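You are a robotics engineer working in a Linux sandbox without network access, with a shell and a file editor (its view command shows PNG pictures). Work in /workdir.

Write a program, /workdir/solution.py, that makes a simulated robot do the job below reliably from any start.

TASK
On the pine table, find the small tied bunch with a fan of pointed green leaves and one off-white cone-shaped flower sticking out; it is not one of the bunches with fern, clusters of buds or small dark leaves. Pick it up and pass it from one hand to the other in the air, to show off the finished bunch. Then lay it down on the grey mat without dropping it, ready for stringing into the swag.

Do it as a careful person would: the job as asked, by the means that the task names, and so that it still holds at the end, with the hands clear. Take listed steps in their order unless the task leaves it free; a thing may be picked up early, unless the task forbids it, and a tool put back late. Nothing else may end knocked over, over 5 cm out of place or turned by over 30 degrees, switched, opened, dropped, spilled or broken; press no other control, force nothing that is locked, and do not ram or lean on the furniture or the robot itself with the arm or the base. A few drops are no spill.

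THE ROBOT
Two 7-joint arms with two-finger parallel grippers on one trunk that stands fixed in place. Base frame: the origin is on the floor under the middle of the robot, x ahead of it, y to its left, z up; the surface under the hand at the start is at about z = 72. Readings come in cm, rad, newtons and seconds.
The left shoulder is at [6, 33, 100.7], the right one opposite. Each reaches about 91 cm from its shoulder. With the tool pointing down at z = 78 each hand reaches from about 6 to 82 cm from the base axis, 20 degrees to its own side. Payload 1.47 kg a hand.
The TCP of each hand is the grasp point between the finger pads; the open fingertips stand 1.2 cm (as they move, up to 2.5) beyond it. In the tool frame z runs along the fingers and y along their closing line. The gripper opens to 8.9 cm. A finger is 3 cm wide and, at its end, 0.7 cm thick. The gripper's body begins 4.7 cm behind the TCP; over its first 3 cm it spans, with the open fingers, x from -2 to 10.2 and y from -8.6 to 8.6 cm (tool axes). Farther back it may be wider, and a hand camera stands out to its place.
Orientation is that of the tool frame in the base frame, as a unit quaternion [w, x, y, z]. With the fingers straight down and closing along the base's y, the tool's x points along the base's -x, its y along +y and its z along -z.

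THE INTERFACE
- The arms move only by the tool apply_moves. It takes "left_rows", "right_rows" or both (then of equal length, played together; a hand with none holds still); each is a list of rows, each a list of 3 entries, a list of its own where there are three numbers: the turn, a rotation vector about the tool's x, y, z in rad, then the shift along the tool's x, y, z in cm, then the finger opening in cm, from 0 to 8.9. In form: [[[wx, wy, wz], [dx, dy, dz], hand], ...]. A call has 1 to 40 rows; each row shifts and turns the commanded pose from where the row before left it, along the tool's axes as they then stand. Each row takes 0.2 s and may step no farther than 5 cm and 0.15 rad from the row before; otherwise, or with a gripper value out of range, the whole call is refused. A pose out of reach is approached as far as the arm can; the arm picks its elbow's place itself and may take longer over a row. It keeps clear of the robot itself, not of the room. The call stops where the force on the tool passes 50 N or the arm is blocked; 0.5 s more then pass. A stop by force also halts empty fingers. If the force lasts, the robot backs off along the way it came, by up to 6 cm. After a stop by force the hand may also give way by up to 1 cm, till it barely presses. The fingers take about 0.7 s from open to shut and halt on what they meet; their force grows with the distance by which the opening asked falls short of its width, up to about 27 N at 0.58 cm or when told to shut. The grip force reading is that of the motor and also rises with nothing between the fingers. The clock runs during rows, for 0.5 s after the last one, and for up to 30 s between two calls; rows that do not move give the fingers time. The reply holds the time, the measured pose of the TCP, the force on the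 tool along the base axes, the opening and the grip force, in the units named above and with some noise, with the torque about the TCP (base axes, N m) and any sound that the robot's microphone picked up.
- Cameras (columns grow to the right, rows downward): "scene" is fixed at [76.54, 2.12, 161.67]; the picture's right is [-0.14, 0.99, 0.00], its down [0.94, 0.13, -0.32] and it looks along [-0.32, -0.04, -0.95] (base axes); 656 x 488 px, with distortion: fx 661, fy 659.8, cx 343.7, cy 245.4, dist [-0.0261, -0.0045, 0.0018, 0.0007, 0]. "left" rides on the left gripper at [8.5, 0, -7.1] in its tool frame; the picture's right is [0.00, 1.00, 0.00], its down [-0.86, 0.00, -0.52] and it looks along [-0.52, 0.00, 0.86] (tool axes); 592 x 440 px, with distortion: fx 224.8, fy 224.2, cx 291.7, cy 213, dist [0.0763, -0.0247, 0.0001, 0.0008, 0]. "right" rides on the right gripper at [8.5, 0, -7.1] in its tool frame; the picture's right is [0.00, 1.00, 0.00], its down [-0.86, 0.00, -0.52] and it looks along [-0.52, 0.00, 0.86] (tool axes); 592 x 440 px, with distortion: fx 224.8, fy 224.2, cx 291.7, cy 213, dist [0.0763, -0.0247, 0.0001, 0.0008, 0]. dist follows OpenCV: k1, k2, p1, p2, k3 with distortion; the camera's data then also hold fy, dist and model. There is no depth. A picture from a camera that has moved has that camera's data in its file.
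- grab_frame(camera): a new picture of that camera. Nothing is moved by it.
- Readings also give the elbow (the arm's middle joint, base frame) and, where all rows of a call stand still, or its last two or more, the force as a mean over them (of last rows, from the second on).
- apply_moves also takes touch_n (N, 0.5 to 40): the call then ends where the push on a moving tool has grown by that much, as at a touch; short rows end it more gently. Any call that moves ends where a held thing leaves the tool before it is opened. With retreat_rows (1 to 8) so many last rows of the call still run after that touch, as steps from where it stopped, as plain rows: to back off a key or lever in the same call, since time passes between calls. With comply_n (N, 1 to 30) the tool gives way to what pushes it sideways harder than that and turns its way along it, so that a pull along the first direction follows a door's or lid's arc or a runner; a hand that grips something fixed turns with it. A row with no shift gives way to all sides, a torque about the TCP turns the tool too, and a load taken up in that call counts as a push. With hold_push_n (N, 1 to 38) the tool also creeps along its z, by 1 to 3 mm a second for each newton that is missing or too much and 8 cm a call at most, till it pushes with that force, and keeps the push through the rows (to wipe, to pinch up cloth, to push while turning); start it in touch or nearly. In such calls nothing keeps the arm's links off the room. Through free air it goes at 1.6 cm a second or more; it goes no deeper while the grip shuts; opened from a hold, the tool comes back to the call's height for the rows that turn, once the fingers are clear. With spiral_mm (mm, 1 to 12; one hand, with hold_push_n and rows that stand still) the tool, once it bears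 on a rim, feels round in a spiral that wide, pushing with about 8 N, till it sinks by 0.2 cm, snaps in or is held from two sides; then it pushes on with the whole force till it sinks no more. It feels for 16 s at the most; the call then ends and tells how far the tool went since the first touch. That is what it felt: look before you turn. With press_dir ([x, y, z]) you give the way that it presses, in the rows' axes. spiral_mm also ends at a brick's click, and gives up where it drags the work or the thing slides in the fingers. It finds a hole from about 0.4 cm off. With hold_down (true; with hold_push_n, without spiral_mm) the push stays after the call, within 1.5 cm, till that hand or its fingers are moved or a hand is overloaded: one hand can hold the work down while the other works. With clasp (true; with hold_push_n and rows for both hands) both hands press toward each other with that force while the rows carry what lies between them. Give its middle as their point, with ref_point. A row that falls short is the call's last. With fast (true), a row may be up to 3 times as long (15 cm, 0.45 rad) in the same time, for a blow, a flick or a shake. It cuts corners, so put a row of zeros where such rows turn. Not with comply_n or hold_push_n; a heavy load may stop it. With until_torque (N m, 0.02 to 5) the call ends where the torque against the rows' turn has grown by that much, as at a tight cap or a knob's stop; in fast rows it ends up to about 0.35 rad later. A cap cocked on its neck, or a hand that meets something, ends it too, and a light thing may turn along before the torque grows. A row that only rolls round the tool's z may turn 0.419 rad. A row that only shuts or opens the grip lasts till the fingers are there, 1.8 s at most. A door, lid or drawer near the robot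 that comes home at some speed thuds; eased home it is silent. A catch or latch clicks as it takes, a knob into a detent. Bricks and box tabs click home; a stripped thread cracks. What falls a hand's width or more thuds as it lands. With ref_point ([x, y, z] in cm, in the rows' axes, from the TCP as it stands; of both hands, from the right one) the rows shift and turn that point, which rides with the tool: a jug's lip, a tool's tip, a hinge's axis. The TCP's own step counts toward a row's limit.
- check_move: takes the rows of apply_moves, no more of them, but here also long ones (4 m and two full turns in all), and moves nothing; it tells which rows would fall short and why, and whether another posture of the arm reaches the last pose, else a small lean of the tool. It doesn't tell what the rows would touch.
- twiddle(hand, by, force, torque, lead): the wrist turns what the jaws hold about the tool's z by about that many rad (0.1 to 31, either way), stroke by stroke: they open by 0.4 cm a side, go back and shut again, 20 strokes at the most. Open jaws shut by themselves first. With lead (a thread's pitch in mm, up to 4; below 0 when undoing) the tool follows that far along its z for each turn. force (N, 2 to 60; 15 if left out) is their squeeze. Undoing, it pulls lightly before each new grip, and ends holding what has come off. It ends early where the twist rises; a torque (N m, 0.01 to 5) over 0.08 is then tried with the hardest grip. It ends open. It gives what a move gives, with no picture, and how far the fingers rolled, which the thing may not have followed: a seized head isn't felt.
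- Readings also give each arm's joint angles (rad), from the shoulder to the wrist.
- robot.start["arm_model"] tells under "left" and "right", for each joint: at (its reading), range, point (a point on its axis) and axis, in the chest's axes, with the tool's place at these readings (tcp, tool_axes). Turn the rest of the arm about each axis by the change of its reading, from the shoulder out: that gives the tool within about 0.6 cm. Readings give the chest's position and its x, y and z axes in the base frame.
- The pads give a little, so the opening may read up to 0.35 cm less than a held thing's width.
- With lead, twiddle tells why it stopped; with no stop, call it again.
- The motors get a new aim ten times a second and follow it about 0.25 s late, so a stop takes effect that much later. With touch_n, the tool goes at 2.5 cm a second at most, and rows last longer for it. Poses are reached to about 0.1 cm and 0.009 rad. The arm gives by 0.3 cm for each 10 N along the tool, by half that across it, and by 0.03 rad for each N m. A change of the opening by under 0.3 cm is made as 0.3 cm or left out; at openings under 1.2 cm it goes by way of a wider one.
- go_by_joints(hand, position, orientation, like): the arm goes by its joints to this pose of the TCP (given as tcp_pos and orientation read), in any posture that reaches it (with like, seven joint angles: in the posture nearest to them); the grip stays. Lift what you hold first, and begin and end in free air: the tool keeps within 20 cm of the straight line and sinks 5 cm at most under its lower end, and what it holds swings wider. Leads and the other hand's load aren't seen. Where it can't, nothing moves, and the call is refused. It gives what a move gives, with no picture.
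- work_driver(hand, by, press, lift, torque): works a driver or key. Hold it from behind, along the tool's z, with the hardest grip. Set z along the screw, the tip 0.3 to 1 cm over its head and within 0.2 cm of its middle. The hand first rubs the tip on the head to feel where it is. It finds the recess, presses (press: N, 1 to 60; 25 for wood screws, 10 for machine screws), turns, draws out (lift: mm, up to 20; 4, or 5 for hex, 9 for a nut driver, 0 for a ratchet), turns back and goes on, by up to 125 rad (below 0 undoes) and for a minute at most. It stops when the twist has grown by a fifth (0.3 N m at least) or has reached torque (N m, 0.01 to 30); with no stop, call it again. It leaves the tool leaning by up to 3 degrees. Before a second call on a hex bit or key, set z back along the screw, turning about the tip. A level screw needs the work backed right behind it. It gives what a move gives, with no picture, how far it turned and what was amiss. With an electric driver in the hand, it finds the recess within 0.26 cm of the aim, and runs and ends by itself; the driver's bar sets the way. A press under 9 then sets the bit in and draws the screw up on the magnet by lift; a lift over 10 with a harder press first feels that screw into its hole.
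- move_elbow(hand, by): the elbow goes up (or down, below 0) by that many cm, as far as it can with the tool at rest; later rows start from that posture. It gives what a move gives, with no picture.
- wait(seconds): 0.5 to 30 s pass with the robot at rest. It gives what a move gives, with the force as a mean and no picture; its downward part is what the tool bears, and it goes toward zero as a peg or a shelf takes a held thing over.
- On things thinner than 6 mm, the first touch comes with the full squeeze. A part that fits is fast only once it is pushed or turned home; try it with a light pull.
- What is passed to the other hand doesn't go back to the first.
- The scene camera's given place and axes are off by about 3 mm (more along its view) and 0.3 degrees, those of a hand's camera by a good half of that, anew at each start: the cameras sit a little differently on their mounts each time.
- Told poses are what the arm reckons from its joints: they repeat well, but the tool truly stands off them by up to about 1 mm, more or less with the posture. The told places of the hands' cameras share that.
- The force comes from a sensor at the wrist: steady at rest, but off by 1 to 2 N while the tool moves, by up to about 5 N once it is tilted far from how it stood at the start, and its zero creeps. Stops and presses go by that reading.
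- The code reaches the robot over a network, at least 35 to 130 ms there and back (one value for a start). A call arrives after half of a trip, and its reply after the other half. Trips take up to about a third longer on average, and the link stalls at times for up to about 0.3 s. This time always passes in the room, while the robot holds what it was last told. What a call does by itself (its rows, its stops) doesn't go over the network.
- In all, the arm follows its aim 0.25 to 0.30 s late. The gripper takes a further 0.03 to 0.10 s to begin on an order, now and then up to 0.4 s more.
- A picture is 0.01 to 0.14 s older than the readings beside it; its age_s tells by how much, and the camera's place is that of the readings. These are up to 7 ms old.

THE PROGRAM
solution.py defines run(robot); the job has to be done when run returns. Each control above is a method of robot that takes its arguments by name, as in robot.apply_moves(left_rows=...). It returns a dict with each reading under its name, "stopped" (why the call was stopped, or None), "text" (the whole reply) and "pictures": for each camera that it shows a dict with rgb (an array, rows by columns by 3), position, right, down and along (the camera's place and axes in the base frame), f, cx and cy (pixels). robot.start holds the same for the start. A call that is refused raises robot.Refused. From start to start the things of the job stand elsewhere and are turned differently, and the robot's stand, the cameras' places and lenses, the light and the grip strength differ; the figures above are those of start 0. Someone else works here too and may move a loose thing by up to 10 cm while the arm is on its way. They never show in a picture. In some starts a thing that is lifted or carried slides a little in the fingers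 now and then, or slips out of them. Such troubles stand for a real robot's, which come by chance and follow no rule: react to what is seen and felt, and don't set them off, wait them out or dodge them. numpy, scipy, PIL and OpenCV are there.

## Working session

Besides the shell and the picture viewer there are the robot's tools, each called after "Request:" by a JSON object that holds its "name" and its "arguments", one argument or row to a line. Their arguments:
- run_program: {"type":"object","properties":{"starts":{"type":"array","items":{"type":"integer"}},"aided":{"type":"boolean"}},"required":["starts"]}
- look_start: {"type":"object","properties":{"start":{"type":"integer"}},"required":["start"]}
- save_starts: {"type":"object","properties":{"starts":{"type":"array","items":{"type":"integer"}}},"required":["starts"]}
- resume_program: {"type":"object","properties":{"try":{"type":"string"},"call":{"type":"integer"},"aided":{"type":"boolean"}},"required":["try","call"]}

Start 0 reads:
time: 0.0
left_tcp_pos: [41.41, 20.62, 101.71]
left_orientation: [0.003, 0.004, 1.0, -0.001]
left_wrist_force: [0.0, 0.0, 0.0]
left_wrist_torque: [0.0, 0.0, 0.0]
left_opening: 8.87
left_gripper_force: 0.0
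left_joint angles: [1.424, -0.604, -0.869, 2.225, -0.463, 1.356, -2.395]
left_elbow: [7.9, 47.31, 126.7]
right_tcp_pos: [51.05, -21.35, 99.09]
right_orientation: [0.001, 0.0, 1.0, -0.002]
right_wrist_force: [0.0, 0.0, 0.0]
right_wrist_torque: [0.0, 0.0, 0.0]
right_opening: 8.87
right_gripper_force: 0.0
right_joint angles: [1.859, -0.428, -1.419, 1.984, -0.449, 1.258, -2.538]
right_elbow: [14.2, -42.48, 127.71]
chest position: [0.01, 0.02, 100.69]
chest axes: [[1.0, 0.0, 0.0], [0.0, 1.0, 0.0], [0.0, 0.0, 1.0]]
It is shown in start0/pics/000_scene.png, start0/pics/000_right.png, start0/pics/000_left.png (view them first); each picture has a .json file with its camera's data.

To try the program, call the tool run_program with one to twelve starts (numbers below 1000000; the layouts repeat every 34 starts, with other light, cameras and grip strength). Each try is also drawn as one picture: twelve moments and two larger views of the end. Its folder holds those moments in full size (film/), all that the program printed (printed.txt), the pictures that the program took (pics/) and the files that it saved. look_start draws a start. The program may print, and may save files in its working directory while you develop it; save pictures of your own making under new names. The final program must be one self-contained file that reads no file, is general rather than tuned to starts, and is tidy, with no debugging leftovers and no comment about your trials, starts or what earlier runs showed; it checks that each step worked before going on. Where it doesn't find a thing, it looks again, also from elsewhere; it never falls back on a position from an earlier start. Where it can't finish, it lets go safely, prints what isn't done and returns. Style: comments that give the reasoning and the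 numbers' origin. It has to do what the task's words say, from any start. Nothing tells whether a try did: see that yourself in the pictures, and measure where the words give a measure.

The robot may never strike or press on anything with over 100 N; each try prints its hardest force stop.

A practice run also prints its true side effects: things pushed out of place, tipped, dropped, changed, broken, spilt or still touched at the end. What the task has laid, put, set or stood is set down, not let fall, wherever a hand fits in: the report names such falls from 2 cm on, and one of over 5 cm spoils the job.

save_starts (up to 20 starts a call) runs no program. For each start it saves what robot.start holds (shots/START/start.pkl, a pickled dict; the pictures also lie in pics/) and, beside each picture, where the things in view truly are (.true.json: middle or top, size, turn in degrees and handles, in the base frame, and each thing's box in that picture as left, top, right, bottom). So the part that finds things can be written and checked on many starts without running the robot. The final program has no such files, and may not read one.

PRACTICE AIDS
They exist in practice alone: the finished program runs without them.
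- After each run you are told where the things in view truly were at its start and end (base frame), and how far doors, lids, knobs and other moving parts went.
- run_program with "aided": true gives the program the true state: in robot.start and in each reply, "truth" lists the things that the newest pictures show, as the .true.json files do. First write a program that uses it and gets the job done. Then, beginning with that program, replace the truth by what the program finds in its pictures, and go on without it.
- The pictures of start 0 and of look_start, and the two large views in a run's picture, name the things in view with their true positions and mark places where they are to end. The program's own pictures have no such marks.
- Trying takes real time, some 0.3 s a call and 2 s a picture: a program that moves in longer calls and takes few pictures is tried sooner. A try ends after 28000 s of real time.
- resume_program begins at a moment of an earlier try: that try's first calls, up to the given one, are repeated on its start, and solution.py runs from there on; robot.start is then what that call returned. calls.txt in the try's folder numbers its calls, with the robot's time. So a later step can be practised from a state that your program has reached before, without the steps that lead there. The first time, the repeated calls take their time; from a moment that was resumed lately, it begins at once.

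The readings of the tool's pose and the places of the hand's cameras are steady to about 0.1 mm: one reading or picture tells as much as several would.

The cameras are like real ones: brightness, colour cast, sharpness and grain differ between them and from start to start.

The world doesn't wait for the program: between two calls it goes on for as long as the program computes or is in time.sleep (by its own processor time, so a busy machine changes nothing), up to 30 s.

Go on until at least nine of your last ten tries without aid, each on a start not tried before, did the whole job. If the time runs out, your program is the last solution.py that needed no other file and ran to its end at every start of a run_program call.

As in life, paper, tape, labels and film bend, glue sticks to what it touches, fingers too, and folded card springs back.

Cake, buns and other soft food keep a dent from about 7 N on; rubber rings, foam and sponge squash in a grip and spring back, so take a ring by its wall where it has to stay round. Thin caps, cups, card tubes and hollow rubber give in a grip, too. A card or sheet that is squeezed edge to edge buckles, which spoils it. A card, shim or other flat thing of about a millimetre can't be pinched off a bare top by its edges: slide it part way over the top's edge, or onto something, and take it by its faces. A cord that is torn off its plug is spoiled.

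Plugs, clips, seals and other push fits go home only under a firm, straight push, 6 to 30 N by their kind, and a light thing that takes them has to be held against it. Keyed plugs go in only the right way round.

```bash
cd /workdir; ls -laR . | head -50; cat start0/pics/*.json; nproc; free -g; python -c "import cv2, numpy, scipy, sys; print(cv2.__version__, numpy.__version__, scipy.__version__, sys.version)"; pip list 2>/dev/null
```

```text
.:
total 16
drwxr-xr-x  4 agent agent 4096 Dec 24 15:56 .
drwxr-xr-x 22 root  root  4096 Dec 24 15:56 ..
drwxr-xr-x  2 agent agent 4096 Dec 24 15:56 pics
drwxr-xr-x  3 agent agent 4096 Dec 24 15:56 start0

./pics:
total 8
drwxr-xr-x 2 agent agent 4096 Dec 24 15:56 .
drwxr-xr-x 4 agent agent 4096 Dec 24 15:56 ..

./start0:
total 12
drwxr-xr-x 3 agent agent 4096 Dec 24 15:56 .
drwxr-xr-x 4 agent agent 4096 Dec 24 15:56 ..
drwxr-xr-x 2 agent agent 4096 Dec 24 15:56 pics

./start0/pics:
total 1264
drwxr-xr-x 2 agent agent   4096 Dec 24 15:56 .
drwxr-xr-x 3 agent agent   4096 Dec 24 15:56 ..
-rw-r--r-- 1 agent agent    272 Jan  1  1970 000_left.json
-rw-r--r-- 1 agent agent 430464 Jan  1  1970 000_left.png
-rw-r--r-- 1 agent agent    271 Jan  1  1970 000_right.json
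-rw-r--r-- 1 agent agent 400171 Jan  1  1970 000_right.png
-rw-r--r-- 1 agent agent    274 Jan  1  1970 000_scene.json
-rw-r--r-- 1 agent agent 437228 Jan  1  1970 000_scene.png
{"position": [32.79, 20.64, 108.8], "right": [0.0098, 1.0, -0.0017], "down": [0.8528, -0.0075, 0.5221], "along": [0.5221, -0.0065, -0.8528], "f": 224.8, "cx": 291.7, "cy": 213.0, "fy": 224.2, "dist": [0.0763, -0.0247, 0.0001, 0.0008, 0], "model": "radial", "age_s": 0.119}{"position": [42.59, -21.28, 106.17], "right": [0.0015, 1.0, -0.0036], "down": [0.855, 0.0006, 0.5185], "along": [0.5185, -0.0039, -0.855], "f": 224.8, "cx": 291.7, "cy": 213.0, "fy": 224.2, "dist": [0.0763, -0.0247, 0.0001, 0.0008, 0], "model": "radial", "age_s": 0.092}{"position": [76.54, 2.12, 161.67], "right": [-0.1382, 0.9904, 0.0], "down": [0.9383, 0.1309, -0.3202], "along": [-0.3171, -0.0442, -0.9474], "f": 661.0, "cx": 343.7, "cy": 245.4, "fy": 659.8, "dist": [-0.0261, -0.0045, 0.0018, 0.0007, 0], "model": "radial", "age_s": 0.093}2
               total        used        free      shared  buff/cache   available
Mem:               3           0           3           0           0           3
Swap:              0           0           0
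4.12.0 2.3.5 1.16.1 3.13.15 (main, Aug  5 2026, 12:25:43) [GCC 15.3.0]
```

View /workdir/start0/pics/000_scene.png

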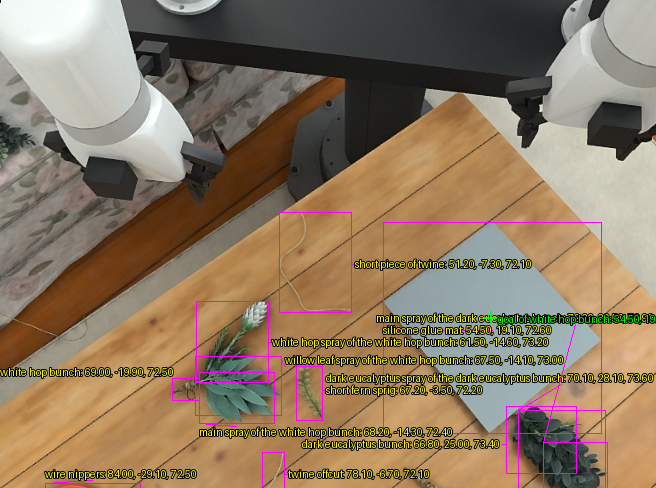

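View /workdir/start0/pics/000_right.png

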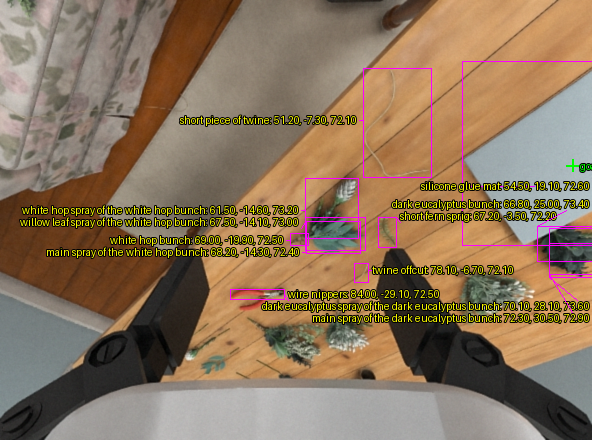

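View /workdir/start0/pics/000_left.png

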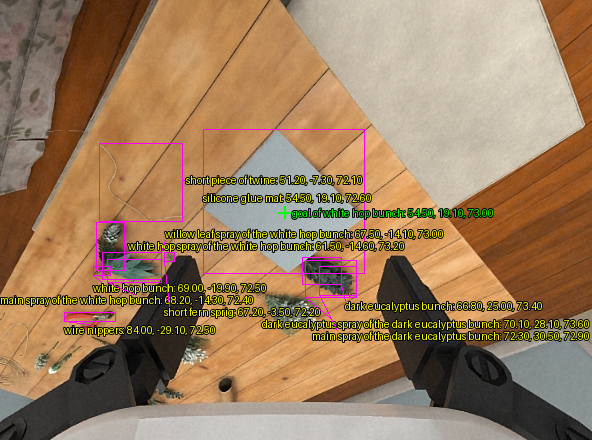

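Request:
{"name": "save_starts", "arguments": {
  "starts": [0,1,2,3,4,5,6,7,8,9,10,11,12,13,14,15,16,17,18,19]
}}

```text
shots/0: start.pkl, pics/000_scene.true.json, pics/000_right.true.json, pics/000_left.true.json
shots/1: start.pkl, pics/000_scene.true.json, pics/000_right.true.json, pics/000_left.true.json
shots/2: start.pkl, pics/000_scene.true.json, pics/000_right.true.json, pics/000_left.true.json
shots/3: start.pkl, pics/000_scene.true.json, pics/000_right.true.json, pics/000_left.true.json
shots/4: start.pkl, pics/000_scene.true.json, pics/000_right.true.json, pics/000_left.true.json
shots/5: start.pkl, pics/000_scene.true.json, pics/000_right.true.json, pics/000_left.true.json
shots/6: start.pkl, pics/000_scene.true.json, pics/000_right.true.json, pics/000_left.true.json
shots/7: start.pkl, pics/000_scene.true.json, pics/000_right.true.json, pics/000_left.true.json
shots/8: start.pkl, pics/000_scene.true.json, pics/000_right.true.json, pics/000_left.true.json
shots/9: start.pkl, pics/000_scene.true.json, pics/000_right.true.json, pics/000_left.true.json
shots/10: start.pkl, pics/000_scene.true.json, pics/000_right.true.json, pics/000_left.true.json
shots/11: start.pkl, pics/000_scene.true.json, pics/000_right.true.json, pics/000_left.true.json
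shots/12: start.pkl, pics/000_scene.true.json, pics/000_right.true.json, pics/000_left.true.json
shots/13: start.pkl, pics/000_scene.true.json, pics/000_right.true.json, pics/000_left.true.json
shots/14: start.pkl, pics/000_scene.true.json, pics/000_right.true.json, pics/000_left.true.json
shots/15: start.pkl, pics/000_scene.true.json, pics/000_right.true.json, pics/000_left.true.json
shots/16: start.pkl, pics/000_scene.true.json, pics/000_right.true.json, pics/000_left.true.json
shots/17: start.pkl, pics/000_scene.true.json, pics/000_right.true.json, pics/000_left.true.json
shots/18: start.pkl, pics/000_scene.true.json, pics/000_right.true.json, pics/000_left.true.json
shots/19: start.pkl, pics/000_scene.true.json, pics/000_right.true.json, pics/000_left.true.json
```

```bash
cd /workdir; ls -R shots/0; cat shots/0/pics/000_scene.true.json; python -c "
import pickle
d=pickle.load(open('shots/0/start.pkl','rb'))
for k,v in d.items():
    if k=='pictures':
        for c,p in v.items(): print(c,{a:(b if a!='rgb' else b.shape) for a,b in p.items()})
    else: print(k,v)
"
```

```text
shots/0:
pics
start.pkl

shots/0/pics:
000_left.json
000_left.png
000_left.true.json
000_right.json
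000_right.png
000_right.true.json
000_scene.json
000_scene.png
000_scene.true.json
{"time_s": 0.0, "things": [{"name": "white hop bunch", "centre": [69.0, -19.9, 72.5], "size": [3.4, 3.0, 1.0], "yaw": 157.0, "tilt": 1, "foot_top_z": [72.0, 73.0], "box": [172, 378, 199, 400]}, {"name": "silicone glue mat", "centre": [54.5, 19.1, 72.6], "size": [20.0, 22.0, 0.2], "yaw": 135.0, "tilt": 3, "foot_top_z": [72.0, 73.3], "box": [383, 222, 601, 433]}, {"name": "white hop spray of the white hop bunch", "centre": [61.5, -14.6, 73.2], "moves": "turns", "axis": [0.56, 0.82, -0.02], "pivot": [68.2, -19.1, 72.5], "now": -1.1, "shut_open": [0.0, 30.0], "box": [196, 301, 268, 382]}, {"name": "short piece of twine", "centre": [51.2, -7.3, 72.1], "corners": [[49.8, -10.8, 72.1], [56.4, -5.6, 72.1], [55.5, 0.0, 72.1], [42.2, -9.1, 72.1]], "top_z": 72.1, "box": [279, 212, 351, 312]}, {"name": "willow leaf spray of the white hop bunch", "centre": [67.5, -14.1, 73.0], "moves": "turns", "axis": [0.99, 0.16, -0.02], "pivot": [68.2, -19.1, 72.5], "now": 0.1, "shut_open": [0.0, 30.0], "box": [195, 356, 281, 415]}, {"name": "main spray of the white hop bunch", "centre": [68.2, -14.3, 72.4], "moves": "turns", "axis": [0.98, 0.21, -0.02], "pivot": [68.2, -19.1, 72.5], "now": 0.4, "shut_open": [0.0, 30.0], "box": [199, 372, 274, 423]}, {"name": "short fern sprig", "centre": [67.2, -3.5, 72.2], "size": [3.2, 7.2, 0.5], "yaw": 135.0, "tilt": 3, "foot_top_z": [71.7, 72.7], "box": [296, 366, 322, 420]}, {"name": "dark eucalyptus bunch", "centre": [66.8, 25.0, 73.4], "size": [7.1, 12.5, 2.8], "yaw": 135.0, "tilt": 0, "foot_top_z": [72.0, 74.8], "box": [506, 406, 576, 473]}, {"name": "dark eucalyptus spray of the dark eucalyptus bunch", "centre": [70.1, 28.1, 73.6], "moves": "turns", "axis": [0.84, -0.54, 0.0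], "pivot": [66.3, 23.6, 72.6], "now": -2.0, "shut_open": [0.0, 30.0], "box": [518, 410, 605, 504]}, {"name": "twine offcut", "centre": [78.1, -6.7, 72.1], "corners": [[75.3, -6.1, 72.1], [80.6, -7.9, 72.1], [80.6, -7.9, 72.1], [75.3, -6.1, 72.1]], "top_z": 72.1, "box": [262, 452, 284, 494]}, {"name": "wire nippers", "centre": [84.0, -29.1, 72.5], "size": [11.7, 4.1, 1.4], "yaw": 108.0, "tilt": 0, "foot_top_z": [71.8, 73.2], "box": [45, 483, 140, 504]}, {"name": "main spray of the dark eucalyptus bunch", "centre": [72.3, 30.5, 72.9], "moves": "turns", "axis": [0.68, -0.73, 0.0], "pivot": [69.8, 28.4, 72.9], "now": -0.0, "shut_open": [0.0, 30.0], "box": [543, 442, 607, 504]}]}stopped None
text time: 0.0
left_tcp_pos: [41.41, 20.62, 101.71]
left_orientation: [0.003, 0.004, 1.0, -0.001]
left_wrist_force: [0.0, 0.0, 0.0]
left_wrist_torque: [0.0, 0.0, 0.0]
left_opening: 8.87
left_gripper_force: 0.0
left_joint angles: [1.424, -0.604, -0.869, 2.225, -0.463, 1.356, -2.395]
left_elbow: [7.9, 47.31, 126.7]
right_tcp_pos: [51.05, -21.35, 99.09]
right_orientation: [0.001, 0.0, 1.0, -0.002]
right_wrist_force: [0.0, 0.0, 0.0]
right_wrist_torque: [0.0, 0.0, 0.0]
right_opening: 8.87
right_gripper_force: 0.0
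right_joint angles: [1.859, -0.428, -1.419, 1.984, -0.449, 1.258, -2.538]
right_elbow: [14.2, -42.48, 127.71]
chest position: [0.01, 0.02, 100.69]
chest axes: [[1.0, 0.0, 0.0], [0.0, 1.0, 0.0], [0.0, 0.0, 1.0]]
time 0.0
left_tcp_pos [41.41, 20.62, 101.71]
left_orientation [0.003, 0.004, 1.0, -0.001]
left_wrist_force [0.0, 0.0, 0.0]
left_wrist_torque [0.0, 0.0, 0.0]
left_opening 8.87
left_gripper_force 0.0
left_joint angles [1.424, -0.604, -0.869, 2.225, -0.463, 1.356, -2.395]
left_elbow [7.9, 47.31, 126.7]
right_tcp_pos [51.05, -21.35, 99.09]
right_orientation [0.001, 0.0, 1.0, -0.002]
right_wrist_force [0.0, 0.0, 0.0]
right_wrist_torque [0.0, 0.0, 0.0]
right_opening 8.87
right_gripper_force 0.0
right_joint angles [1.859, -0.428, -1.419, 1.984, -0.449, 1.258, -2.538]
right_elbow [14.2, -42.48, 127.71]
chest position [0.01, 0.02, 100.69]
chest axes [[1.0, 0.0, 0.0], [0.0, 1.0, 0.0], [0.0, 0.0, 1.0]]
scene {'position': array([ 76.54,   2.12, 161.67]), 'right': array([-0.1382,  0.9904,  0.    ]), 'down': array([ 0.9383,  0.1309, -0.3202]), 'along': array([-0.3171, -0.0442, -0.9474]), 'f': 661.0, 'cx': 343.7, 'cy': 245.4, 'fy': 659.8, 'dist': array([-0.0261, -0.0045,  0.0018,  0.0007,  0.    ]), 'model': 'radial', 'age_s': 0.093, 'rgb': (488, 656, 3)}
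right {'position': array([ 42.59, -21.28, 106.17]), 'right': array([ 0.0015,  1.    , -0.0036]), 'down': array([8.550e-01, 6.000e-04, 5.185e-01]), 'along': array([ 0.5185, -0.0039, -0.855 ]), 'f': 224.8, 'cx': 291.7, 'cy': 213.0, 'fy': 224.2, 'dist': array([ 0.0763, -0.0247,  0.0001,  0.0008,  0.    ]), 'model': 'radial', 'age_s': 0.092, 'rgb': (440, 592, 3)}
left {'position': array([ 32.79,  20.64, 108.8 ]), 'right': array([ 0.0098,  1.    , -0.0017]), 'down': array([ 0.8528, -0.0075,  0.5221]), 'along': array([ 0.5221, -0.0065, -0.8528]), 'f': 224.8, 'cx': 291.7, 'cy': 213.0, 'fy': 224.2, 'dist': array([ 0.0763, -0.0247,  0.0001,  0.0008,  0.    ]), 'model': 'radial', 'age_s': 0.119, 'rgb': (440, 592, 3)}
arm_model {'left': {'at': [1.42349, -0.60458, -0.869, 2.22477, -0.46251, 1.35542, -2.39529], 'range': [[-3.05433, 3.05433], [-2.02458, 2.05949], [-3.05433, 3.05433], [-0.05236, 3.15905], [-3.05433, 3.05433], [-1.65806, 3.10669], [-3.05433, 3.05433]], 'point': [[6.0, 33.0, 0.0], [6.0, 33.0, 0.0], [3.55, 49.47, 24.11], [7.93, 47.31, 26.03], [35.74, 25.87, 25.66], [35.74, 25.87, 25.66], [41.32, 20.64, 15.99]], 'axis': [[0.0, 0.0, -1.0], [0.9892, 0.1469, 0.0], [0.0835, -0.5623, -0.8227], [0.5463, 0.7163, -0.4341], [-0.7123, 0.67, 0.2092], [0.6856, 0.728, 0.0025], [-0.0051, 0.0014, 1.0]], 'slides': [False, False, False, False, False, False, False], 'tcp': [41.4, 20.62, 1.01], 'tool_axes': [[-0.9999, 0.009, -0.0052], [0.009, 1.0, -0.0013], [0.0051, -0.0014, -1.0]]}, 'right': {'at': [1.85912, -0.42813, -1.41843, 1.98444, -0.44925, 1.25838, -2.53841], 'range': [[-3.05433, 3.05433], [-2.02458, 2.05949], [-3.05433, 3.05433], [-0.05236, 3.15905], [-3.05433, 3.05433], [-1.65806, 3.10669], [-3.05433, 3.05433]], 'point': [[6.0, -33.0, 0.0], [6.0, -33.0, 0.0], [9.46, -44.66, 26.66],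 [14.23, -42.49, 26.99], [44.76, -25.58, 23.09], [44.76, -25.58, 23.09], [51.03, -21.3, 13.38]], 'axis': [[0.0, 0.0, 1.0], [-0.9587, -0.2843, 0.0], [0.118, -0.398, 0.9098], [-0.4012, 0.819, 0.4103], [0.7843, 0.5385, -0.308], [-0.5669, 0.8238, -0.0031], [0.0012, -0.003, -1.0]], 'slides': [False, False, False, False, False, False, False], 'tcp': [51.05, -21.35, -1.6], 'tool_axes': [[-1.0, 0.0006, -0.0012], [0.0006, 1.0, -0.003], [0.0012, -0.003, -1.0]]}}
```

```bash
cd /workdir; mkdir -p dev view; cat > dev/mont.py <<'E'
import sys,pickle,numpy as np,cv2
def mont(ims,cols,scale=1):
    h=max(i.shape[0] for i in ims); w=max(i.shape[1] for i in ims)
    rows=(len(ims)+cols-1)//cols
    M=np.zeros((rows*h,cols*w,3),np.uint8)
    for k,i in enumerate(ims):
        M[(k//cols)*h:(k//cols)*h+i.shape[0],(k%cols)*w:(k%cols)*w+i.shape[1]]=i
    if scale!=1: M=cv2.resize(M,None,fx=scale,fy=scale,interpolation=cv2.INTER_AREA)
    return M
if __name__=='__main__':
    cam=sys.argv[1]; ss=list(map(int,sys.argv[3:]))
    ims=[]
    for s in ss:
        d=pickle.load(open(f'shots/{s}/start.pkl','rb'))
        im=d['pictures'][cam]['rgb'][...,::-1].copy()
        cv2.putText(im,str(s),(5,25),0,0.9,(0,0,255),2); ims.append(im)
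    cv2.imwrite(sys.argv[2],mont(ims,3))
E
python dev/mont.py scene view/a.png 0 1 2 3 4 5 6 7 8; python dev/mont.py scene view/b.png 9 10 11 12 13 14 15 16 17
python - <<'E'
import json,pickle,glob
for s in range(20):
    d=pickle.load(open(f'shots/{s}/start.pkl','rb'))
    T={}
    for c in ['scene','left','right']:
        for t in json.load(open(f'shots/{s}/pics/000_{c}.true.json'))['things']:
            T.setdefault(t['name'],dict(t,cams=[]))['cams'].append(c[0])
    print(s,d['left_tcp_pos'],d['right_tcp_pos'],d['pictures']['scene']['position'],d['chest position'])
    for n,t in T.items():
        if 'white hop' in n or 'mat' in n: print('    ',n,{k:v for k,v in t.items() if k not in('name','box','shut_open','moves')})
    print('     others:',[n for n in T if not('white hop' in n or 'mat' in n)])
E
```

```text
0 [41.41, 20.62, 101.71] [51.05, -21.35, 99.09] [ 76.54   2.12 161.67] [0.01, 0.02, 100.69]
     white hop bunch {'centre': [69.0, -19.9, 72.5], 'size': [3.4, 3.0, 1.0], 'yaw': 157.0, 'tilt': 1, 'foot_top_z': [72.0, 73.0], 'cams': ['s', 'l', 'r']}
     silicone glue mat {'centre': [54.5, 19.1, 72.6], 'size': [20.0, 22.0, 0.2], 'yaw': 135.0, 'tilt': 3, 'foot_top_z': [72.0, 73.3], 'cams': ['s', 'l', 'r']}
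     white hop spray of the white hop bunch {'centre': [61.5, -14.6, 73.2], 'axis': [0.56, 0.82, -0.02], 'pivot': [68.2, -19.1, 72.5], 'now': -1.1, 'cams': ['s', 'l', 'r']}
     willow leaf spray of the white hop bunch {'centre': [67.5, -14.1, 73.0], 'axis': [0.99, 0.16, -0.02], 'pivot': [68.2, -19.1, 72.5], 'now': 0.1, 'cams': ['s', 'l', 'r']}
     main spray of the white hop bunch {'centre': [68.2, -14.3, 72.4], 'axis': [0.98, 0.21, -0.02], 'pivot': [68.2, -19.1, 72.5], 'now': 0.4, 'cams': ['s', 'l', 'r']}
     others: ['short piece of twine', 'short fern sprig', 'dark eucalyptus bunch', 'dark eucalyptus spray of the dark eucalyptus bunch', 'twine offcut', 'wire nippers', 'main spray of the dark eucalyptus bunch']
1 [48.69, 25.97, 93.86] [48.62, -10.69, 98.55] [ 32.01  -1.98 164.38] [0.01, -0.0, 100.7]
     white hop bunch {'centre': [46.9, -3.3, 72.5], 'size': [3.4, 3.0, 1.0], 'yaw': 123.0, 'tilt': 1, 'foot_top_z': [72.0, 73.0], 'cams': ['s', 'l', 'r']}
     silicone glue mat {'centre': [61.6, 19.1, 72.6], 'size': [20.0, 22.0, 0.2], 'yaw': 135.0, 'tilt': 3, 'foot_top_z': [72.0, 73.3], 'cams': ['s', 'l', 'r']}
     willow leaf spray of the white hop bunch {'centre': [48.9, 2.3, 73.0], 'axis': [0.91, -0.42, -0.02], 'pivot': [46.7, -2.3, 72.5], 'now': 0.1, 'cams': ['s', 'l', 'r']}
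     main spray of the white hop bunch {'centre': [49.4, 1.7, 72.4], 'axis': [0.93, -0.37, -0.02], 'pivot': [46.7, -2.3, 72.5], 'now': 0.4, 'cams': ['s', 'l', 'r']}
     white hop spray of the white hop bunch {'centre': [43.6, 5.1, 73.2], 'axis': [0.93, 0.37, -0.02], 'pivot': [46.7, -2.3, 72.5], 'now': -1.1, 'cams': ['s', 'l', 'r']}
     others: ['short piece of twine', 'dark eucalyptus bunch', 'dark eucalyptus spray of the dark eucalyptus bunch', 'main spray of the dark eucalyptus bunch', 'short fern sprig', 'bead fern bunch', 'white bud spray of the bead fern bunch']
2 [50.39, 20.05, 95.24] [47.3, -24.75, 96.17] [ 46.29   2.12 162.5 ] [0.01, 0.01, 100.71]
     white hop bunch {'centre': [63.3, -22.3, 72.5], 'size': [3.4, 3.0, 1.0], 'yaw': -174.0, 'tilt': 1, 'foot_top_z': [72.0, 73.0], 'cams': ['s', 'l', 'r']}
     silicone glue mat {'centre': [58.0, 15.6, 72.6], 'size': [20.0, 22.0, 0.2], 'yaw': 135.0, 'tilt': 3, 'foot_top_z': [72.0, 73.3], 'cams': ['s', 'l', 'r']}
     white hop spray of the white hop bunch {'centre': [54.3, -21.2, 73.1], 'axis': [0.11, 0.99, -0.01], 'pivot': [62.3, -22.0, 72.5], 'now': -1.4, 'cams': ['s', 'l', 'r']}
     willow leaf spray of the white hop bunch {'centre': [59.3, -17.9, 73.1], 'axis': [0.79, 0.61, 0.0], 'pivot': [62.3, -22.0, 72.5], 'now': 0.4, 'cams': ['s', 'l', 'r']}
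     main spray of the white hop bunch {'centre': [60.0, -17.7, 72.5], 'axis': [0.76, 0.64, 0.0], 'pivot': [62.3, -22.0, 72.5], 'now': 0.6, 'cams': ['s', 'l', 'r']}
     others: ['short piece of twine', 'dark eucalyptus bunch', 'dark eucalyptus spray of the dark eucalyptus bunch', 'main spray of the dark eucalyptus bunch', 'short fern sprig', 'bead fern bunch', 'white bud spray of the bead fern bunch', 'bead fern spray of the bead fern bunch', 'twine offcut']
3 [43.13, 44.22, 95.12] [61.48, -10.31, 95.8] [ 73.03  16.75 162.41] [-0.02, 0.01, 100.7]
     white hop bunch {'centre': [40.0, 6.8, 72.5], 'size': [3.4, 3.0, 1.0], 'yaw': -128.0, 'tilt': 1, 'foot_top_z': [72.0, 73.0], 'cams': ['s', 'l', 'r']}
     silicone glue mat {'centre': [54.5, 26.2, 72.6], 'size': [20.0, 22.0, 0.2], 'yaw': 135.0, 'tilt': 3, 'foot_top_z': [72.0, 73.3], 'cams': ['s', 'l', 'r']}
     white hop spray of the white hop bunch {'centre': [33.0, 1.0, 73.0], 'axis': [-0.64, 0.77, -0.02], 'pivot': [39.1, 6.3, 72.5], 'now': -1.6, 'cams': ['s', 'l', 'r']}
     willow leaf spray of the white hop bunch {'centre': [34.1, 7.0, 73.0], 'axis': [0.11, 0.99, -0.01], 'pivot': [39.1, 6.3, 72.5], 'now': 0.2, 'cams': ['s', 'l', 'r']}
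     main spray of the white hop bunch {'centre': [34.5, 7.6, 72.4], 'axis': [0.06, 1.0, -0.01], 'pivot': [39.1, 6.3, 72.5], 'now': 0.9, 'cams': ['s', 'l', 'r']}
     others: ['short piece of twine', 'short fern sprig', 'twine offcut', 'wire nippers', 'dark eucalyptus bunch', 'dark eucalyptus spray of the dark eucalyptus bunch', 'nippers handle', 'main spray of the dark eucalyptus bunch', 'snowberry bunch', 'second white bud spray of the snowberry bunch', 'white bud spray of the snowberry bunch']
4 [51.62, 17.96, 92.44] [46.48, -26.15, 98.43] [ 81.97  -4.41 163.14] [-0.01, 0.01, 100.7]
     white hop bunch {'centre': [70.6, -24.6, 72.5], 'size': [3.4, 3.0, 1.0], 'yaw': -93.0, 'tilt': 1, 'foot_top_z': [72.0, 73.1], 'cams': ['s', 'l', 'r']}
     silicone glue mat {'centre': [58.0, 22.6, 72.6], 'size': [20.0, 22.0, 0.2], 'yaw': 135.0, 'tilt': 3, 'foot_top_z': [72.0, 73.3], 'cams': ['s', 'l', 'r']}
     willow leaf spray of the white hop bunch {'centre': [65.6, -27.9, 72.9], 'axis': [-0.48, 0.88, 0.0], 'pivot': [70.1, -25.5, 72.5], 'now': -0.6, 'cams': ['s', 'l', 'r']}
     main spray of the white hop bunch {'centre': [65.6, -27.1, 72.5], 'axis': [-0.52, 0.86, 0.0], 'pivot': [70.1, -25.5, 72.5], 'now': 1.4, 'cams': ['s', 'l', 'r']}
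     white hop spray of the white hop bunch {'centre': [68.1, -33.3, 73.0], 'axis': [-0.97, 0.26, -0.02], 'pivot': [70.1, -25.5, 72.5], 'now': -1.0, 'cams': ['s', 'l', 'r']}
     others: ['short piece of twine', 'dark eucalyptus bunch', 'dark eucalyptus spray of the dark eucalyptus bunch', 'short fern sprig', 'main spray of the dark eucalyptus bunch', 'bead fern bunch', 'white bud spray of the bead fern bunch', 'bead fern spray of the bead fern bunch', 'twine offcut', 'main spray of the bead fern bunch']
5 [49.82, 14.54, 93.47] [33.28, -20.65, 94.75] [ 77.83 -15.14 158.44] [-0.0, 0.02, 100.72]
     white hop bunch {'centre': [71.3, -22.8, 72.5], 'size': [3.4, 3.0, 1.0], 'yaw': -23.0, 'tilt': 1, 'foot_top_z': [72.0, 73.0], 'cams': ['s', 'l', 'r']}
     silicone glue mat {'centre': [58.0, 8.5, 72.6], 'size': [20.0, 22.0, 0.2], 'yaw': 135.0, 'tilt': 3, 'foot_top_z': [72.0, 73.3], 'cams': ['s', 'l', 'r']}
     others: ['dark eucalyptus bunch', 'dark eucalyptus spray of the dark eucalyptus bunch', 'short piece of twine', 'main spray of the dark eucalyptus bunch', 'bead fern bunch', 'white bud spray of the bead fern bunch', 'short fern sprig', 'bead fern spray of the bead fern bunch']
6 [46.06, 21.59, 96.45] [50.89, -23.85, 94.21] [ 76.01   7.27 159.05] [0.0, -0.01, 100.7]
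     white hop bunch {'centre': [50.5, -6.4, 72.5], 'size': [3.4, 3.0, 1.0], 'yaw': -83.0, 'tilt': 1, 'foot_top_z': [72.0, 73.1], 'cams': ['s', 'l', 'r']}
     silicone glue mat {'centre': [61.6, 12.0, 72.6], 'size': [20.0, 22.0, 0.2], 'yaw': 135.0, 'tilt': 3, 'foot_top_z': [72.0, 73.3], 'cams': ['s', 'l', 'r']}
     white hop spray of the white hop bunch {'centre': [49.7, -15.5, 73.1], 'axis': [-1.0, 0.09, -0.02], 'pivot': [50.3, -7.4, 72.5], 'now': -0.9, 'cams': ['s', 'l', 'r']}
     willow leaf spray of the white hop bunch {'centre': [46.2, -10.5, 72.9], 'axis': [-0.62, 0.78, 0.0], 'pivot': [50.3, -7.4, 72.5], 'now': -0.5, 'cams': ['s', 'l', 'r']}
     main spray of the white hop bunch {'centre': [46.1, -9.8, 72.4], 'axis': [-0.66, 0.75, 0.0], 'pivot': [50.3, -7.4, 72.5], 'now': 1.2, 'cams': ['s', 'l', 'r']}
     others: ['short piece of twine', 'short fern sprig', 'dark eucalyptus bunch', 'dark eucalyptus spray of the dark eucalyptus bunch', 'main spray of the dark eucalyptus bunch', 'twine offcut']
7 [45.79, -6.77, 98.86] [6.88, -73.06, 97.08] [ 39.28 -52.58 176.78] [0.0, 0.0, 100.69]
     white hop bunch {'centre': [24.5, -48.9, 72.5], 'size': [3.4, 3.0, 1.0], 'yaw': 115.0, 'tilt': 1, 'foot_top_z': [72.0, 73.0], 'cams': ['s', 'l', 'r']}
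     silicone glue mat {'centre': [52.1, -20.0, 72.6], 'size': [20.0, 22.0, 0.2], 'yaw': 90.0, 'tilt': 3, 'foot_top_z': [72.0, 73.3], 'cams': ['s', 'l', 'r']}
     willow leaf spray of the white hop bunch {'centre': [27.3, -43.6, 73.0], 'axis': [0.84, -0.54, 0.0], 'pivot': [24.5, -47.8, 72.5], 'now': 0.0, 'cams': ['s', 'l', 'r']}
     main spray of the white hop bunch {'centre': [27.7, -44.3, 72.4], 'axis': [0.87, -0.5, -0.01], 'pivot': [24.5, -47.8, 72.5], 'now': 0.7, 'cams': ['s', 'l', 'r']}
     white hop spray of the white hop bunch {'centre': [22.4, -40.1, 73.1], 'axis': [0.97, 0.24, -0.01], 'pivot': [24.5, -47.8, 72.5], 'now': -1.3, 'cams': ['s', 'l', 'r']}
     others: ['dark eucalyptus bunch', 'dark eucalyptus spray of the dark eucalyptus bunch', 'green florist wire', 'wire nippers', 'main spray of the dark eucalyptus bunch', 'twine tie', 'nippers handle', 'short piece of twine']
8 [57.62, 29.54, 96.31] [63.0, -16.49, 94.56] [ 65.12 -13.34 160.8 ] [0.0, 0.01, 100.7]
     white hop bunch {'centre': [76.3, -9.4, 72.5], 'size': [3.4, 3.0, 1.0], 'yaw': 50.0, 'tilt': 1, 'foot_top_z': [72.0, 73.0], 'cams': ['s', 'l', 'r']}
     silicone glue mat {'centre': [54.5, 26.2, 72.6], 'size': [20.0, 22.0, 0.2], 'yaw': 135.0, 'tilt': 3, 'foot_top_z': [72.0, 73.3], 'cams': ['s', 'l', 'r']}
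     willow leaf spray of the white hop bunch {'centre': [82.2, -9.7, 73.0], 'axis': [-0.14, -0.99, -0.02], 'pivot': [77.2, -8.9, 72.5], 'now': 0.1, 'cams': ['s', 'l', 'r']}
     main spray of the white hop bunch {'centre': [81.8, -10.3, 72.4], 'axis': [-0.09, -1.0, -0.02], 'pivot': [77.2, -8.9, 72.5], 'now': 0.4, 'cams': ['s', 'l', 'r']}
     white hop spray of the white hop bunch {'centre': [83.5, -3.8, 73.2], 'axis': [0.62, -0.78, -0.02], 'pivot': [77.2, -8.9, 72.5], 'now': -1.1, 'cams': ['s', 'l', 'r']}
     others: ['dark eucalyptus bunch', 'dark eucalyptus spray of the dark eucalyptus bunch', 'main spray of the dark eucalyptus bunch', 'short fern sprig', 'short piece of twine', 'wire nippers', 'twine offcut', 'white bud spray of the bead fern bunch', 'bead fern bunch', 'nippers handle', 'bead fern spray of the bead fern bunch']
9 [34.45, 18.72, 91.6] [61.32, -26.27, 99.21] [ 33.7   -1.53 162.81] [-0.01, 0.01, 100.72]
     white hop bunch {'centre': [61.0, -14.9, 72.5], 'size': [3.4, 3.0, 1.0], 'yaw': 24.0, 'tilt': 1, 'foot_top_z': [72.0, 73.0], 'cams': ['s', 'l', 'r']}
     silicone glue mat {'centre': [54.5, 19.1, 72.6], 'size': [20.0, 22.0, 0.2], 'yaw': 135.0, 'tilt': 3, 'foot_top_z': [72.0, 73.3], 'cams': ['s', 'l', 'r']}
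     willow leaf spray of the white hop bunch {'centre': [66.2, -17.8, 73.0], 'axis': [-0.56, -0.83, -0.02], 'pivot': [62.1, -14.9, 72.5], 'now': 0.1, 'cams': ['s', 'l', 'r']}
     main spray of the white hop bunch {'centre': [65.6, -18.2, 72.4], 'axis': [-0.52, -0.85, -0.02], 'pivot': [62.1, -14.9, 72.5], 'now': 0.4, 'cams': ['s', 'l', 'r']}
     white hop spray of the white hop bunch {'centre': [69.9, -13.1, 73.2], 'axis': [0.21, -0.98, -0.02], 'pivot': [62.1, -14.9, 72.5], 'now': -1.1, 'cams': ['s', 'l', 'r']}
     others: ['short piece of twine', 'wire nippers', 'short fern sprig', 'nippers handle', 'twine offcut', 'dark eucalyptus bunch', 'dark eucalyptus spray of the dark eucalyptus bunch', 'main spray of the dark eucalyptus bunch']
10 [51.43, 23.07, 96.15] [52.18, -74.81, 97.96] [ 85.7   -1.18 184.38] [-0.0, -0.01, 100.69]
     white hop bunch {'centre': [72.0, -17.4, 72.5], 'size': [3.4, 3.0, 1.0], 'yaw': 42.0, 'tilt': 1, 'foot_top_z': [72.0, 73.0], 'cams': ['s', 'l', 'r']}
     silicone glue mat {'centre': [61.6, 19.1, 72.6], 'size': [20.0, 22.0, 0.2], 'yaw': 135.0, 'tilt': 3, 'foot_top_z': [72.0, 73.3], 'cams': ['s', 'l', 'r']}
     others: ['dark eucalyptus bunch', 'dark eucalyptus spray of the dark eucalyptus bunch', 'main spray of the dark eucalyptus bunch', 'short piece of twine', 'bead fern bunch', 'short fern sprig', 'white bud spray of the bead fern bunch']
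11 [58.11, -0.24, 92.22] [6.83, -73.06, 91.12] [ 44.72  -3.55 171.93] [0.02, 0.01, 100.7]
     white hop bunch {'centre': [29.7, -47.1, 72.5], 'size': [3.4, 3.0, 1.0], 'yaw': -28.0, 'tilt': 1, 'foot_top_z': [72.0, 73.0], 'cams': ['s', 'l', 'r']}
     silicone glue mat {'centre': [52.0, -20.0, 72.6], 'size': [20.0, 22.0, 0.2], 'yaw': 90.0, 'tilt': 3, 'foot_top_z': [72.0, 73.3], 'cams': ['s', 'l', 'r']}
     willow leaf spray of the white hop bunch {'centre': [30.6, -53.0, 73.0], 'axis': [-1.0, -0.07, -0.02], 'pivot': [30.4, -47.9, 72.5], 'now': 0.1, 'cams': ['s', 'l', 'r']}
     main spray of the white hop bunch {'centre': [29.9, -52.7, 72.4], 'axis': [-0.99, -0.12, -0.02], 'pivot': [30.4, -47.9, 72.5], 'now': 0.4, 'cams': ['s', 'l', 'r']}
     white hop spray of the white hop bunch {'centre': [36.6, -53.0, 73.2], 'axis': [-0.63, -0.77, -0.02], 'pivot': [30.4, -47.9, 72.5], 'now': -1.1, 'cams': ['s', 'l', 'r']}
     others: ['dark eucalyptus bunch', 'dark eucalyptus spray of the dark eucalyptus bunch', 'main spray of the dark eucalyptus bunch', 'green florist wire', 'wire nippers', 'twine tie', 'nippers handle', 'white heather sprig', 'white bud spray of the bead fern bunch', 'bead fern bunch']
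12 [50.57, 36.84, 97.51] [50.16, -0.17, 96.67] [ 50.7   29.43 163.33] [0.0, 0.0, 100.7]
     white hop bunch {'centre': [40.4, 6.1, 72.5], 'size': [3.4, 3.0, 1.0], 'yaw': 3.0, 'tilt': 0, 'foot_top_z': [72.0, 73.0], 'cams': ['s', 'l', 'r']}
     silicone glue mat {'centre': [54.5, 26.2, 72.6], 'size': [20.0, 22.0, 0.2], 'yaw': 135.0, 'tilt': 3, 'foot_top_z': [72.0, 73.3], 'cams': ['s', 'l', 'r']}
     white hop spray of the white hop bunch {'centre': [49.3, 4.7, 73.2], 'axis': [-0.15, -0.99, -0.01], 'pivot': [41.4, 5.8, 72.5], 'now': -0.7, 'cams': ['s', 'l', 'r']}
     willow leaf spray of the white hop bunch {'centre': [44.2, 1.6, 73.0], 'axis': [-0.82, -0.58, 0.0], 'pivot': [41.4, 5.8, 72.5], 'now': -0.4, 'cams': ['s', 'l', 'r']}
     main spray of the white hop bunch {'centre': [43.5, 1.5, 72.5], 'axis': [-0.79, -0.61, 0.0], 'pivot': [41.4, 5.8, 72.5], 'now': 0.5, 'cams': ['s', 'l', 'r']}
     others: ['short piece of twine', 'short fern sprig', 'dark eucalyptus bunch', 'dark eucalyptus spray of the dark eucalyptus bunch', 'main spray of the dark eucalyptus bunch', 'twine offcut', 'white bud spray of the bead fern bunch', 'bead fern bunch', 'bead fern spray of the bead fern bunch', 'main spray of the bead fern bunch']
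13 [45.96, 27.17, 98.08] [61.2, -20.89, 96.8] [ 81.99 -11.64 160.47] [-0.01, 0.0, 100.72]
     white hop bunch {'centre': [71.2, -18.9, 72.5], 'size': [3.4, 3.0, 1.0], 'yaw': 160.0, 'tilt': 1, 'foot_top_z': [72.0, 73.0], 'cams': ['s', 'l', 'r']}
     silicone glue mat {'centre': [54.5, 26.2, 72.6], 'size': [20.0, 22.0, 0.2], 'yaw': 135.0, 'tilt': 3, 'foot_top_z': [72.0, 73.3], 'cams': ['s', 'l', 'r']}
     white hop spray of the white hop bunch {'centre': [63.6, -14.0, 73.2], 'axis': [0.53, 0.85, -0.02], 'pivot': [70.4, -18.2, 72.5], 'now': -1.1, 'cams': ['s', 'l', 'r']}
     willow leaf spray of the white hop bunch {'centre': [69.5, -13.2, 73.0], 'axis': [0.98, 0.2, -0.02], 'pivot': [70.4, -18.2, 72.5], 'now': 0.1, 'cams': ['s', 'l', 'r']}
     main spray of the white hop bunch {'centre': [70.2, -13.4, 72.4], 'axis': [0.97, 0.25, -0.02], 'pivot': [70.4, -18.2, 72.5], 'now': 0.4, 'cams': ['s', 'l', 'r']}
     others: ['wire nippers', 'short piece of twine', 'dark eucalyptus bunch', 'short fern sprig', 'nippers handle', 'dark eucalyptus spray of the dark eucalyptus bunch', 'twine offcut', 'main spray of the dark eucalyptus bunch', 'bead fern bunch', 'white bud spray of the bead fern bunch', 'leaf rosette of the leaf rosette bunch']
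14 [42.09, 19.19, 101.7] [52.16, -74.84, 91.88] [ 42.25 -20.09 190.93] [0.01, -0.01, 100.69]
     white hop bunch {'centre': [69.2, -21.0, 72.5], 'size': [3.4, 3.0, 1.0], 'yaw': 126.0, 'tilt': 1, 'foot_top_z': [72.0, 73.0], 'cams': ['s', 'l', 'r']}
     silicone glue mat {'centre': [58.0, 22.6, 72.6], 'size': [20.0, 22.0, 0.2], 'yaw': 135.0, 'tilt': 3, 'foot_top_z': [72.0, 73.3], 'cams': ['s', 'l', 'r']}
     others: ['short piece of twine', 'dark eucalyptus bunch', 'dark eucalyptus spray of the dark eucalyptus bunch']
15 [57.01, 29.28, 92.35] [43.56, -15.46, 100.38] [ 72.87  -3.22 162.47] [0.0, 0.0, 100.7]
     white hop bunch {'centre': [66.8, -20.8, 72.5], 'size': [3.4, 3.0, 1.0], 'yaw': 66.0, 'tilt': 1, 'foot_top_z': [72.0, 73.0], 'cams': ['s', 'l', 'r']}
     silicone glue mat {'centre': [58.0, 22.6, 72.6], 'size': [20.0, 22.0, 0.2], 'yaw': 135.0, 'tilt': 3, 'foot_top_z': [72.0, 73.3], 'cams': ['s', 'l', 'r']}
     white hop spray of the white hop bunch {'centre': [72.2, -13.5, 73.2], 'axis': [0.81, -0.59, -0.02], 'pivot': [67.5, -20.1, 72.5], 'now': -1.1, 'cams': ['s', 'l', 'r']}
     willow leaf spray of the white hop bunch {'centre': [72.6, -19.5, 73.0], 'axis': [0.13, -0.99, -0.02], 'pivot': [67.5, -20.1, 72.5], 'now': 0.1, 'cams': ['s', 'l', 'r']}
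     main spray of the white hop bunch {'centre': [72.3, -20.2, 72.4], 'axis': [0.18, -0.98, -0.02], 'pivot': [67.5, -20.1, 72.5], 'now': 0.4, 'cams': ['s', 'l', 'r']}
     others: ['dark eucalyptus bunch', 'dark eucalyptus spray of the dark eucalyptus bunch', 'main spray of the dark eucalyptus bunch', 'short piece of twine', 'white bud spray of the bead fern bunch', 'bead fern bunch', 'bead fern spray of the bead fern bunch', 'main spray of the bead fern bunch', 'short fern sprig']
16 [44.23, 13.66, 98.53] [43.4, -16.19, 99.6] [ 20.6  -15.32 162.82] [0.0, 0.01, 100.71]
     white hop bunch {'centre': [36.4, -17.8, 72.5], 'size': [3.4, 3.0, 1.0], 'yaw': -85.0, 'tilt': 1, 'foot_top_z': [72.0, 73.0], 'cams': ['s', 'l', 'r']}
     silicone glue mat {'centre': [52.0, 15.0, 72.6], 'size': [20.0, 22.0, 0.2], 'yaw': 90.0, 'tilt': 3, 'foot_top_z': [72.0, 73.3], 'cams': ['s', 'l', 'r']}
     willow leaf spray of the white hop bunch {'centre': [32.0, -21.8, 73.0], 'axis': [-0.61, 0.79, -0.02], 'pivot': [36.1, -18.8, 72.5], 'now': 0.1, 'cams': ['s', 'l', 'r']}
     white hop spray of the white hop bunch {'centre': [35.3, -26.8, 73.2], 'axis': [-0.99, 0.11, -0.02], 'pivot': [36.1, -18.8, 72.5], 'now': -1.1, 'cams': ['s', 'l', 'r']}
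     main spray of the white hop bunch {'centre': [31.9, -21.1, 72.4], 'axis': [-0.64, 0.76, -0.02], 'pivot': [36.1, -18.8, 72.5], 'now': 0.4, 'cams': ['s', 'l', 'r']}
     others: ['short fern sprig', 'twine offcut', 'short piece of twine', 'dark eucalyptus bunch', 'dark eucalyptus spray of the dark eucalyptus bunch', 'snowberry bunch', 'wire nippers', 'second white bud spray of the snowberry bunch', 'white bud spray of the snowberry bunch', 'nippers handle', 'main spray of the dark eucalyptus bunch']
17 [41.97, 19.53, 101.69] [46.96, -23.62, 96.94] [ 73.82  13.16 163.88] [0.0, 0.01, 100.71]
     white hop bunch {'centre': [57.3, -9.3, 72.5], 'size': [3.4, 3.0, 1.0], 'yaw': -119.0, 'tilt': 1, 'foot_top_z': [72.0, 73.1], 'cams': ['s', 'l', 'r']}
     silicone glue mat {'centre': [68.6, 12.0, 72.6], 'size': [20.0, 22.0, 0.2], 'yaw': 135.0, 'tilt': 3, 'foot_top_z': [72.0, 73.3], 'cams': ['s', 'l', 'r']}
     white hop spray of the white hop bunch {'centre': [51.3, -16.1, 73.0], 'axis': [-0.76, 0.65, -0.02], 'pivot': [56.5, -9.9, 72.5], 'now': -1.3, 'cams': ['s', 'l', 'r']}
     willow leaf spray of the white hop bunch {'centre': [51.4, -10.1, 72.9], 'axis': [-0.05, 1.0, -0.01], 'pivot': [56.5, -9.9, 72.5], 'now': -0.3, 'cams': ['s', 'l', 'r']}
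     main spray of the white hop bunch {'centre': [51.8, -9.4, 72.4], 'axis': [-0.1, 0.99, -0.01], 'pivot': [56.5, -9.9, 72.5], 'now': 1.3, 'cams': ['s', 'l', 'r']}
     others: ['short piece of twine', 'short fern sprig']
18 [50.53, 14.33, 92.76] [42.81, -17.52, 100.82] [ 80.9   13.54 164.44] [-0.01, 0.01, 100.72]
     white hop bunch {'centre': [87.1, -24.7, 72.5], 'size': [3.4, 3.0, 1.0], 'yaw': 133.0, 'tilt': 1, 'foot_top_z': [72.0, 73.0], 'cams': ['s', 'l', 'r']}
     silicone glue mat {'centre': [65.1, 15.6, 72.6], 'size': [20.0, 22.0, 0.2], 'yaw': 135.0, 'tilt': 3, 'foot_top_z': [72.0, 73.3], 'cams': ['s', 'l', 'r']}
     others: ['short piece of twine', 'dark eucalyptus bunch', 'dark eucalyptus spray of the dark eucalyptus bunch', 'main spray of the dark eucalyptus bunch', 'short fern sprig', 'bead fern bunch']
19 [50.39, 17.65, 93.25] [62.13, -19.4, 97.83] [ 39.94 -23.51 157.77] [-0.01, 0.01, 100.72]
     white hop bunch {'centre': [55.5, -7.4, 72.5], 'size': [3.4, 3.0, 1.0], 'yaw': -124.0, 'tilt': 1, 'foot_top_z': [72.0, 73.0], 'cams': ['s', 'l', 'r']}
     silicone glue mat {'centre': [68.6, 12.0, 72.6], 'size': [20.0, 22.0, 0.2], 'yaw': 135.0, 'tilt': 3, 'foot_top_z': [72.0, 73.3], 'cams': ['s', 'l', 'r']}
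     white hop spray of the white hop bunch {'centre': [48.9, -13.7, 73.0], 'axis': [-0.7, 0.72, -0.02], 'pivot': [54.6, -8.0, 72.5], 'now': -1.6, 'cams': ['s', 'l', 'r']}
     willow leaf spray of the white hop bunch {'centre': [49.6, -7.7, 73.0], 'axis': [0.04, 1.0, -0.01], 'pivot': [54.6, -8.0, 72.5], 'now': 0.2, 'cams': ['s', 'l', 'r']}
     main spray of the white hop bunch {'centre': [49.9, -7.1, 72.4], 'axis': [-0.01, 1.0, -0.01], 'pivot': [54.6, -8.0, 72.5], 'now': 0.8, 'cams': ['s', 'l', 'r']}
     others: ['short piece of twine', 'short fern sprig', 'dark eucalyptus bunch', 'dark eucalyptus spray of the dark eucalyptus bunch', 'main spray of the dark eucalyptus bunch']
```

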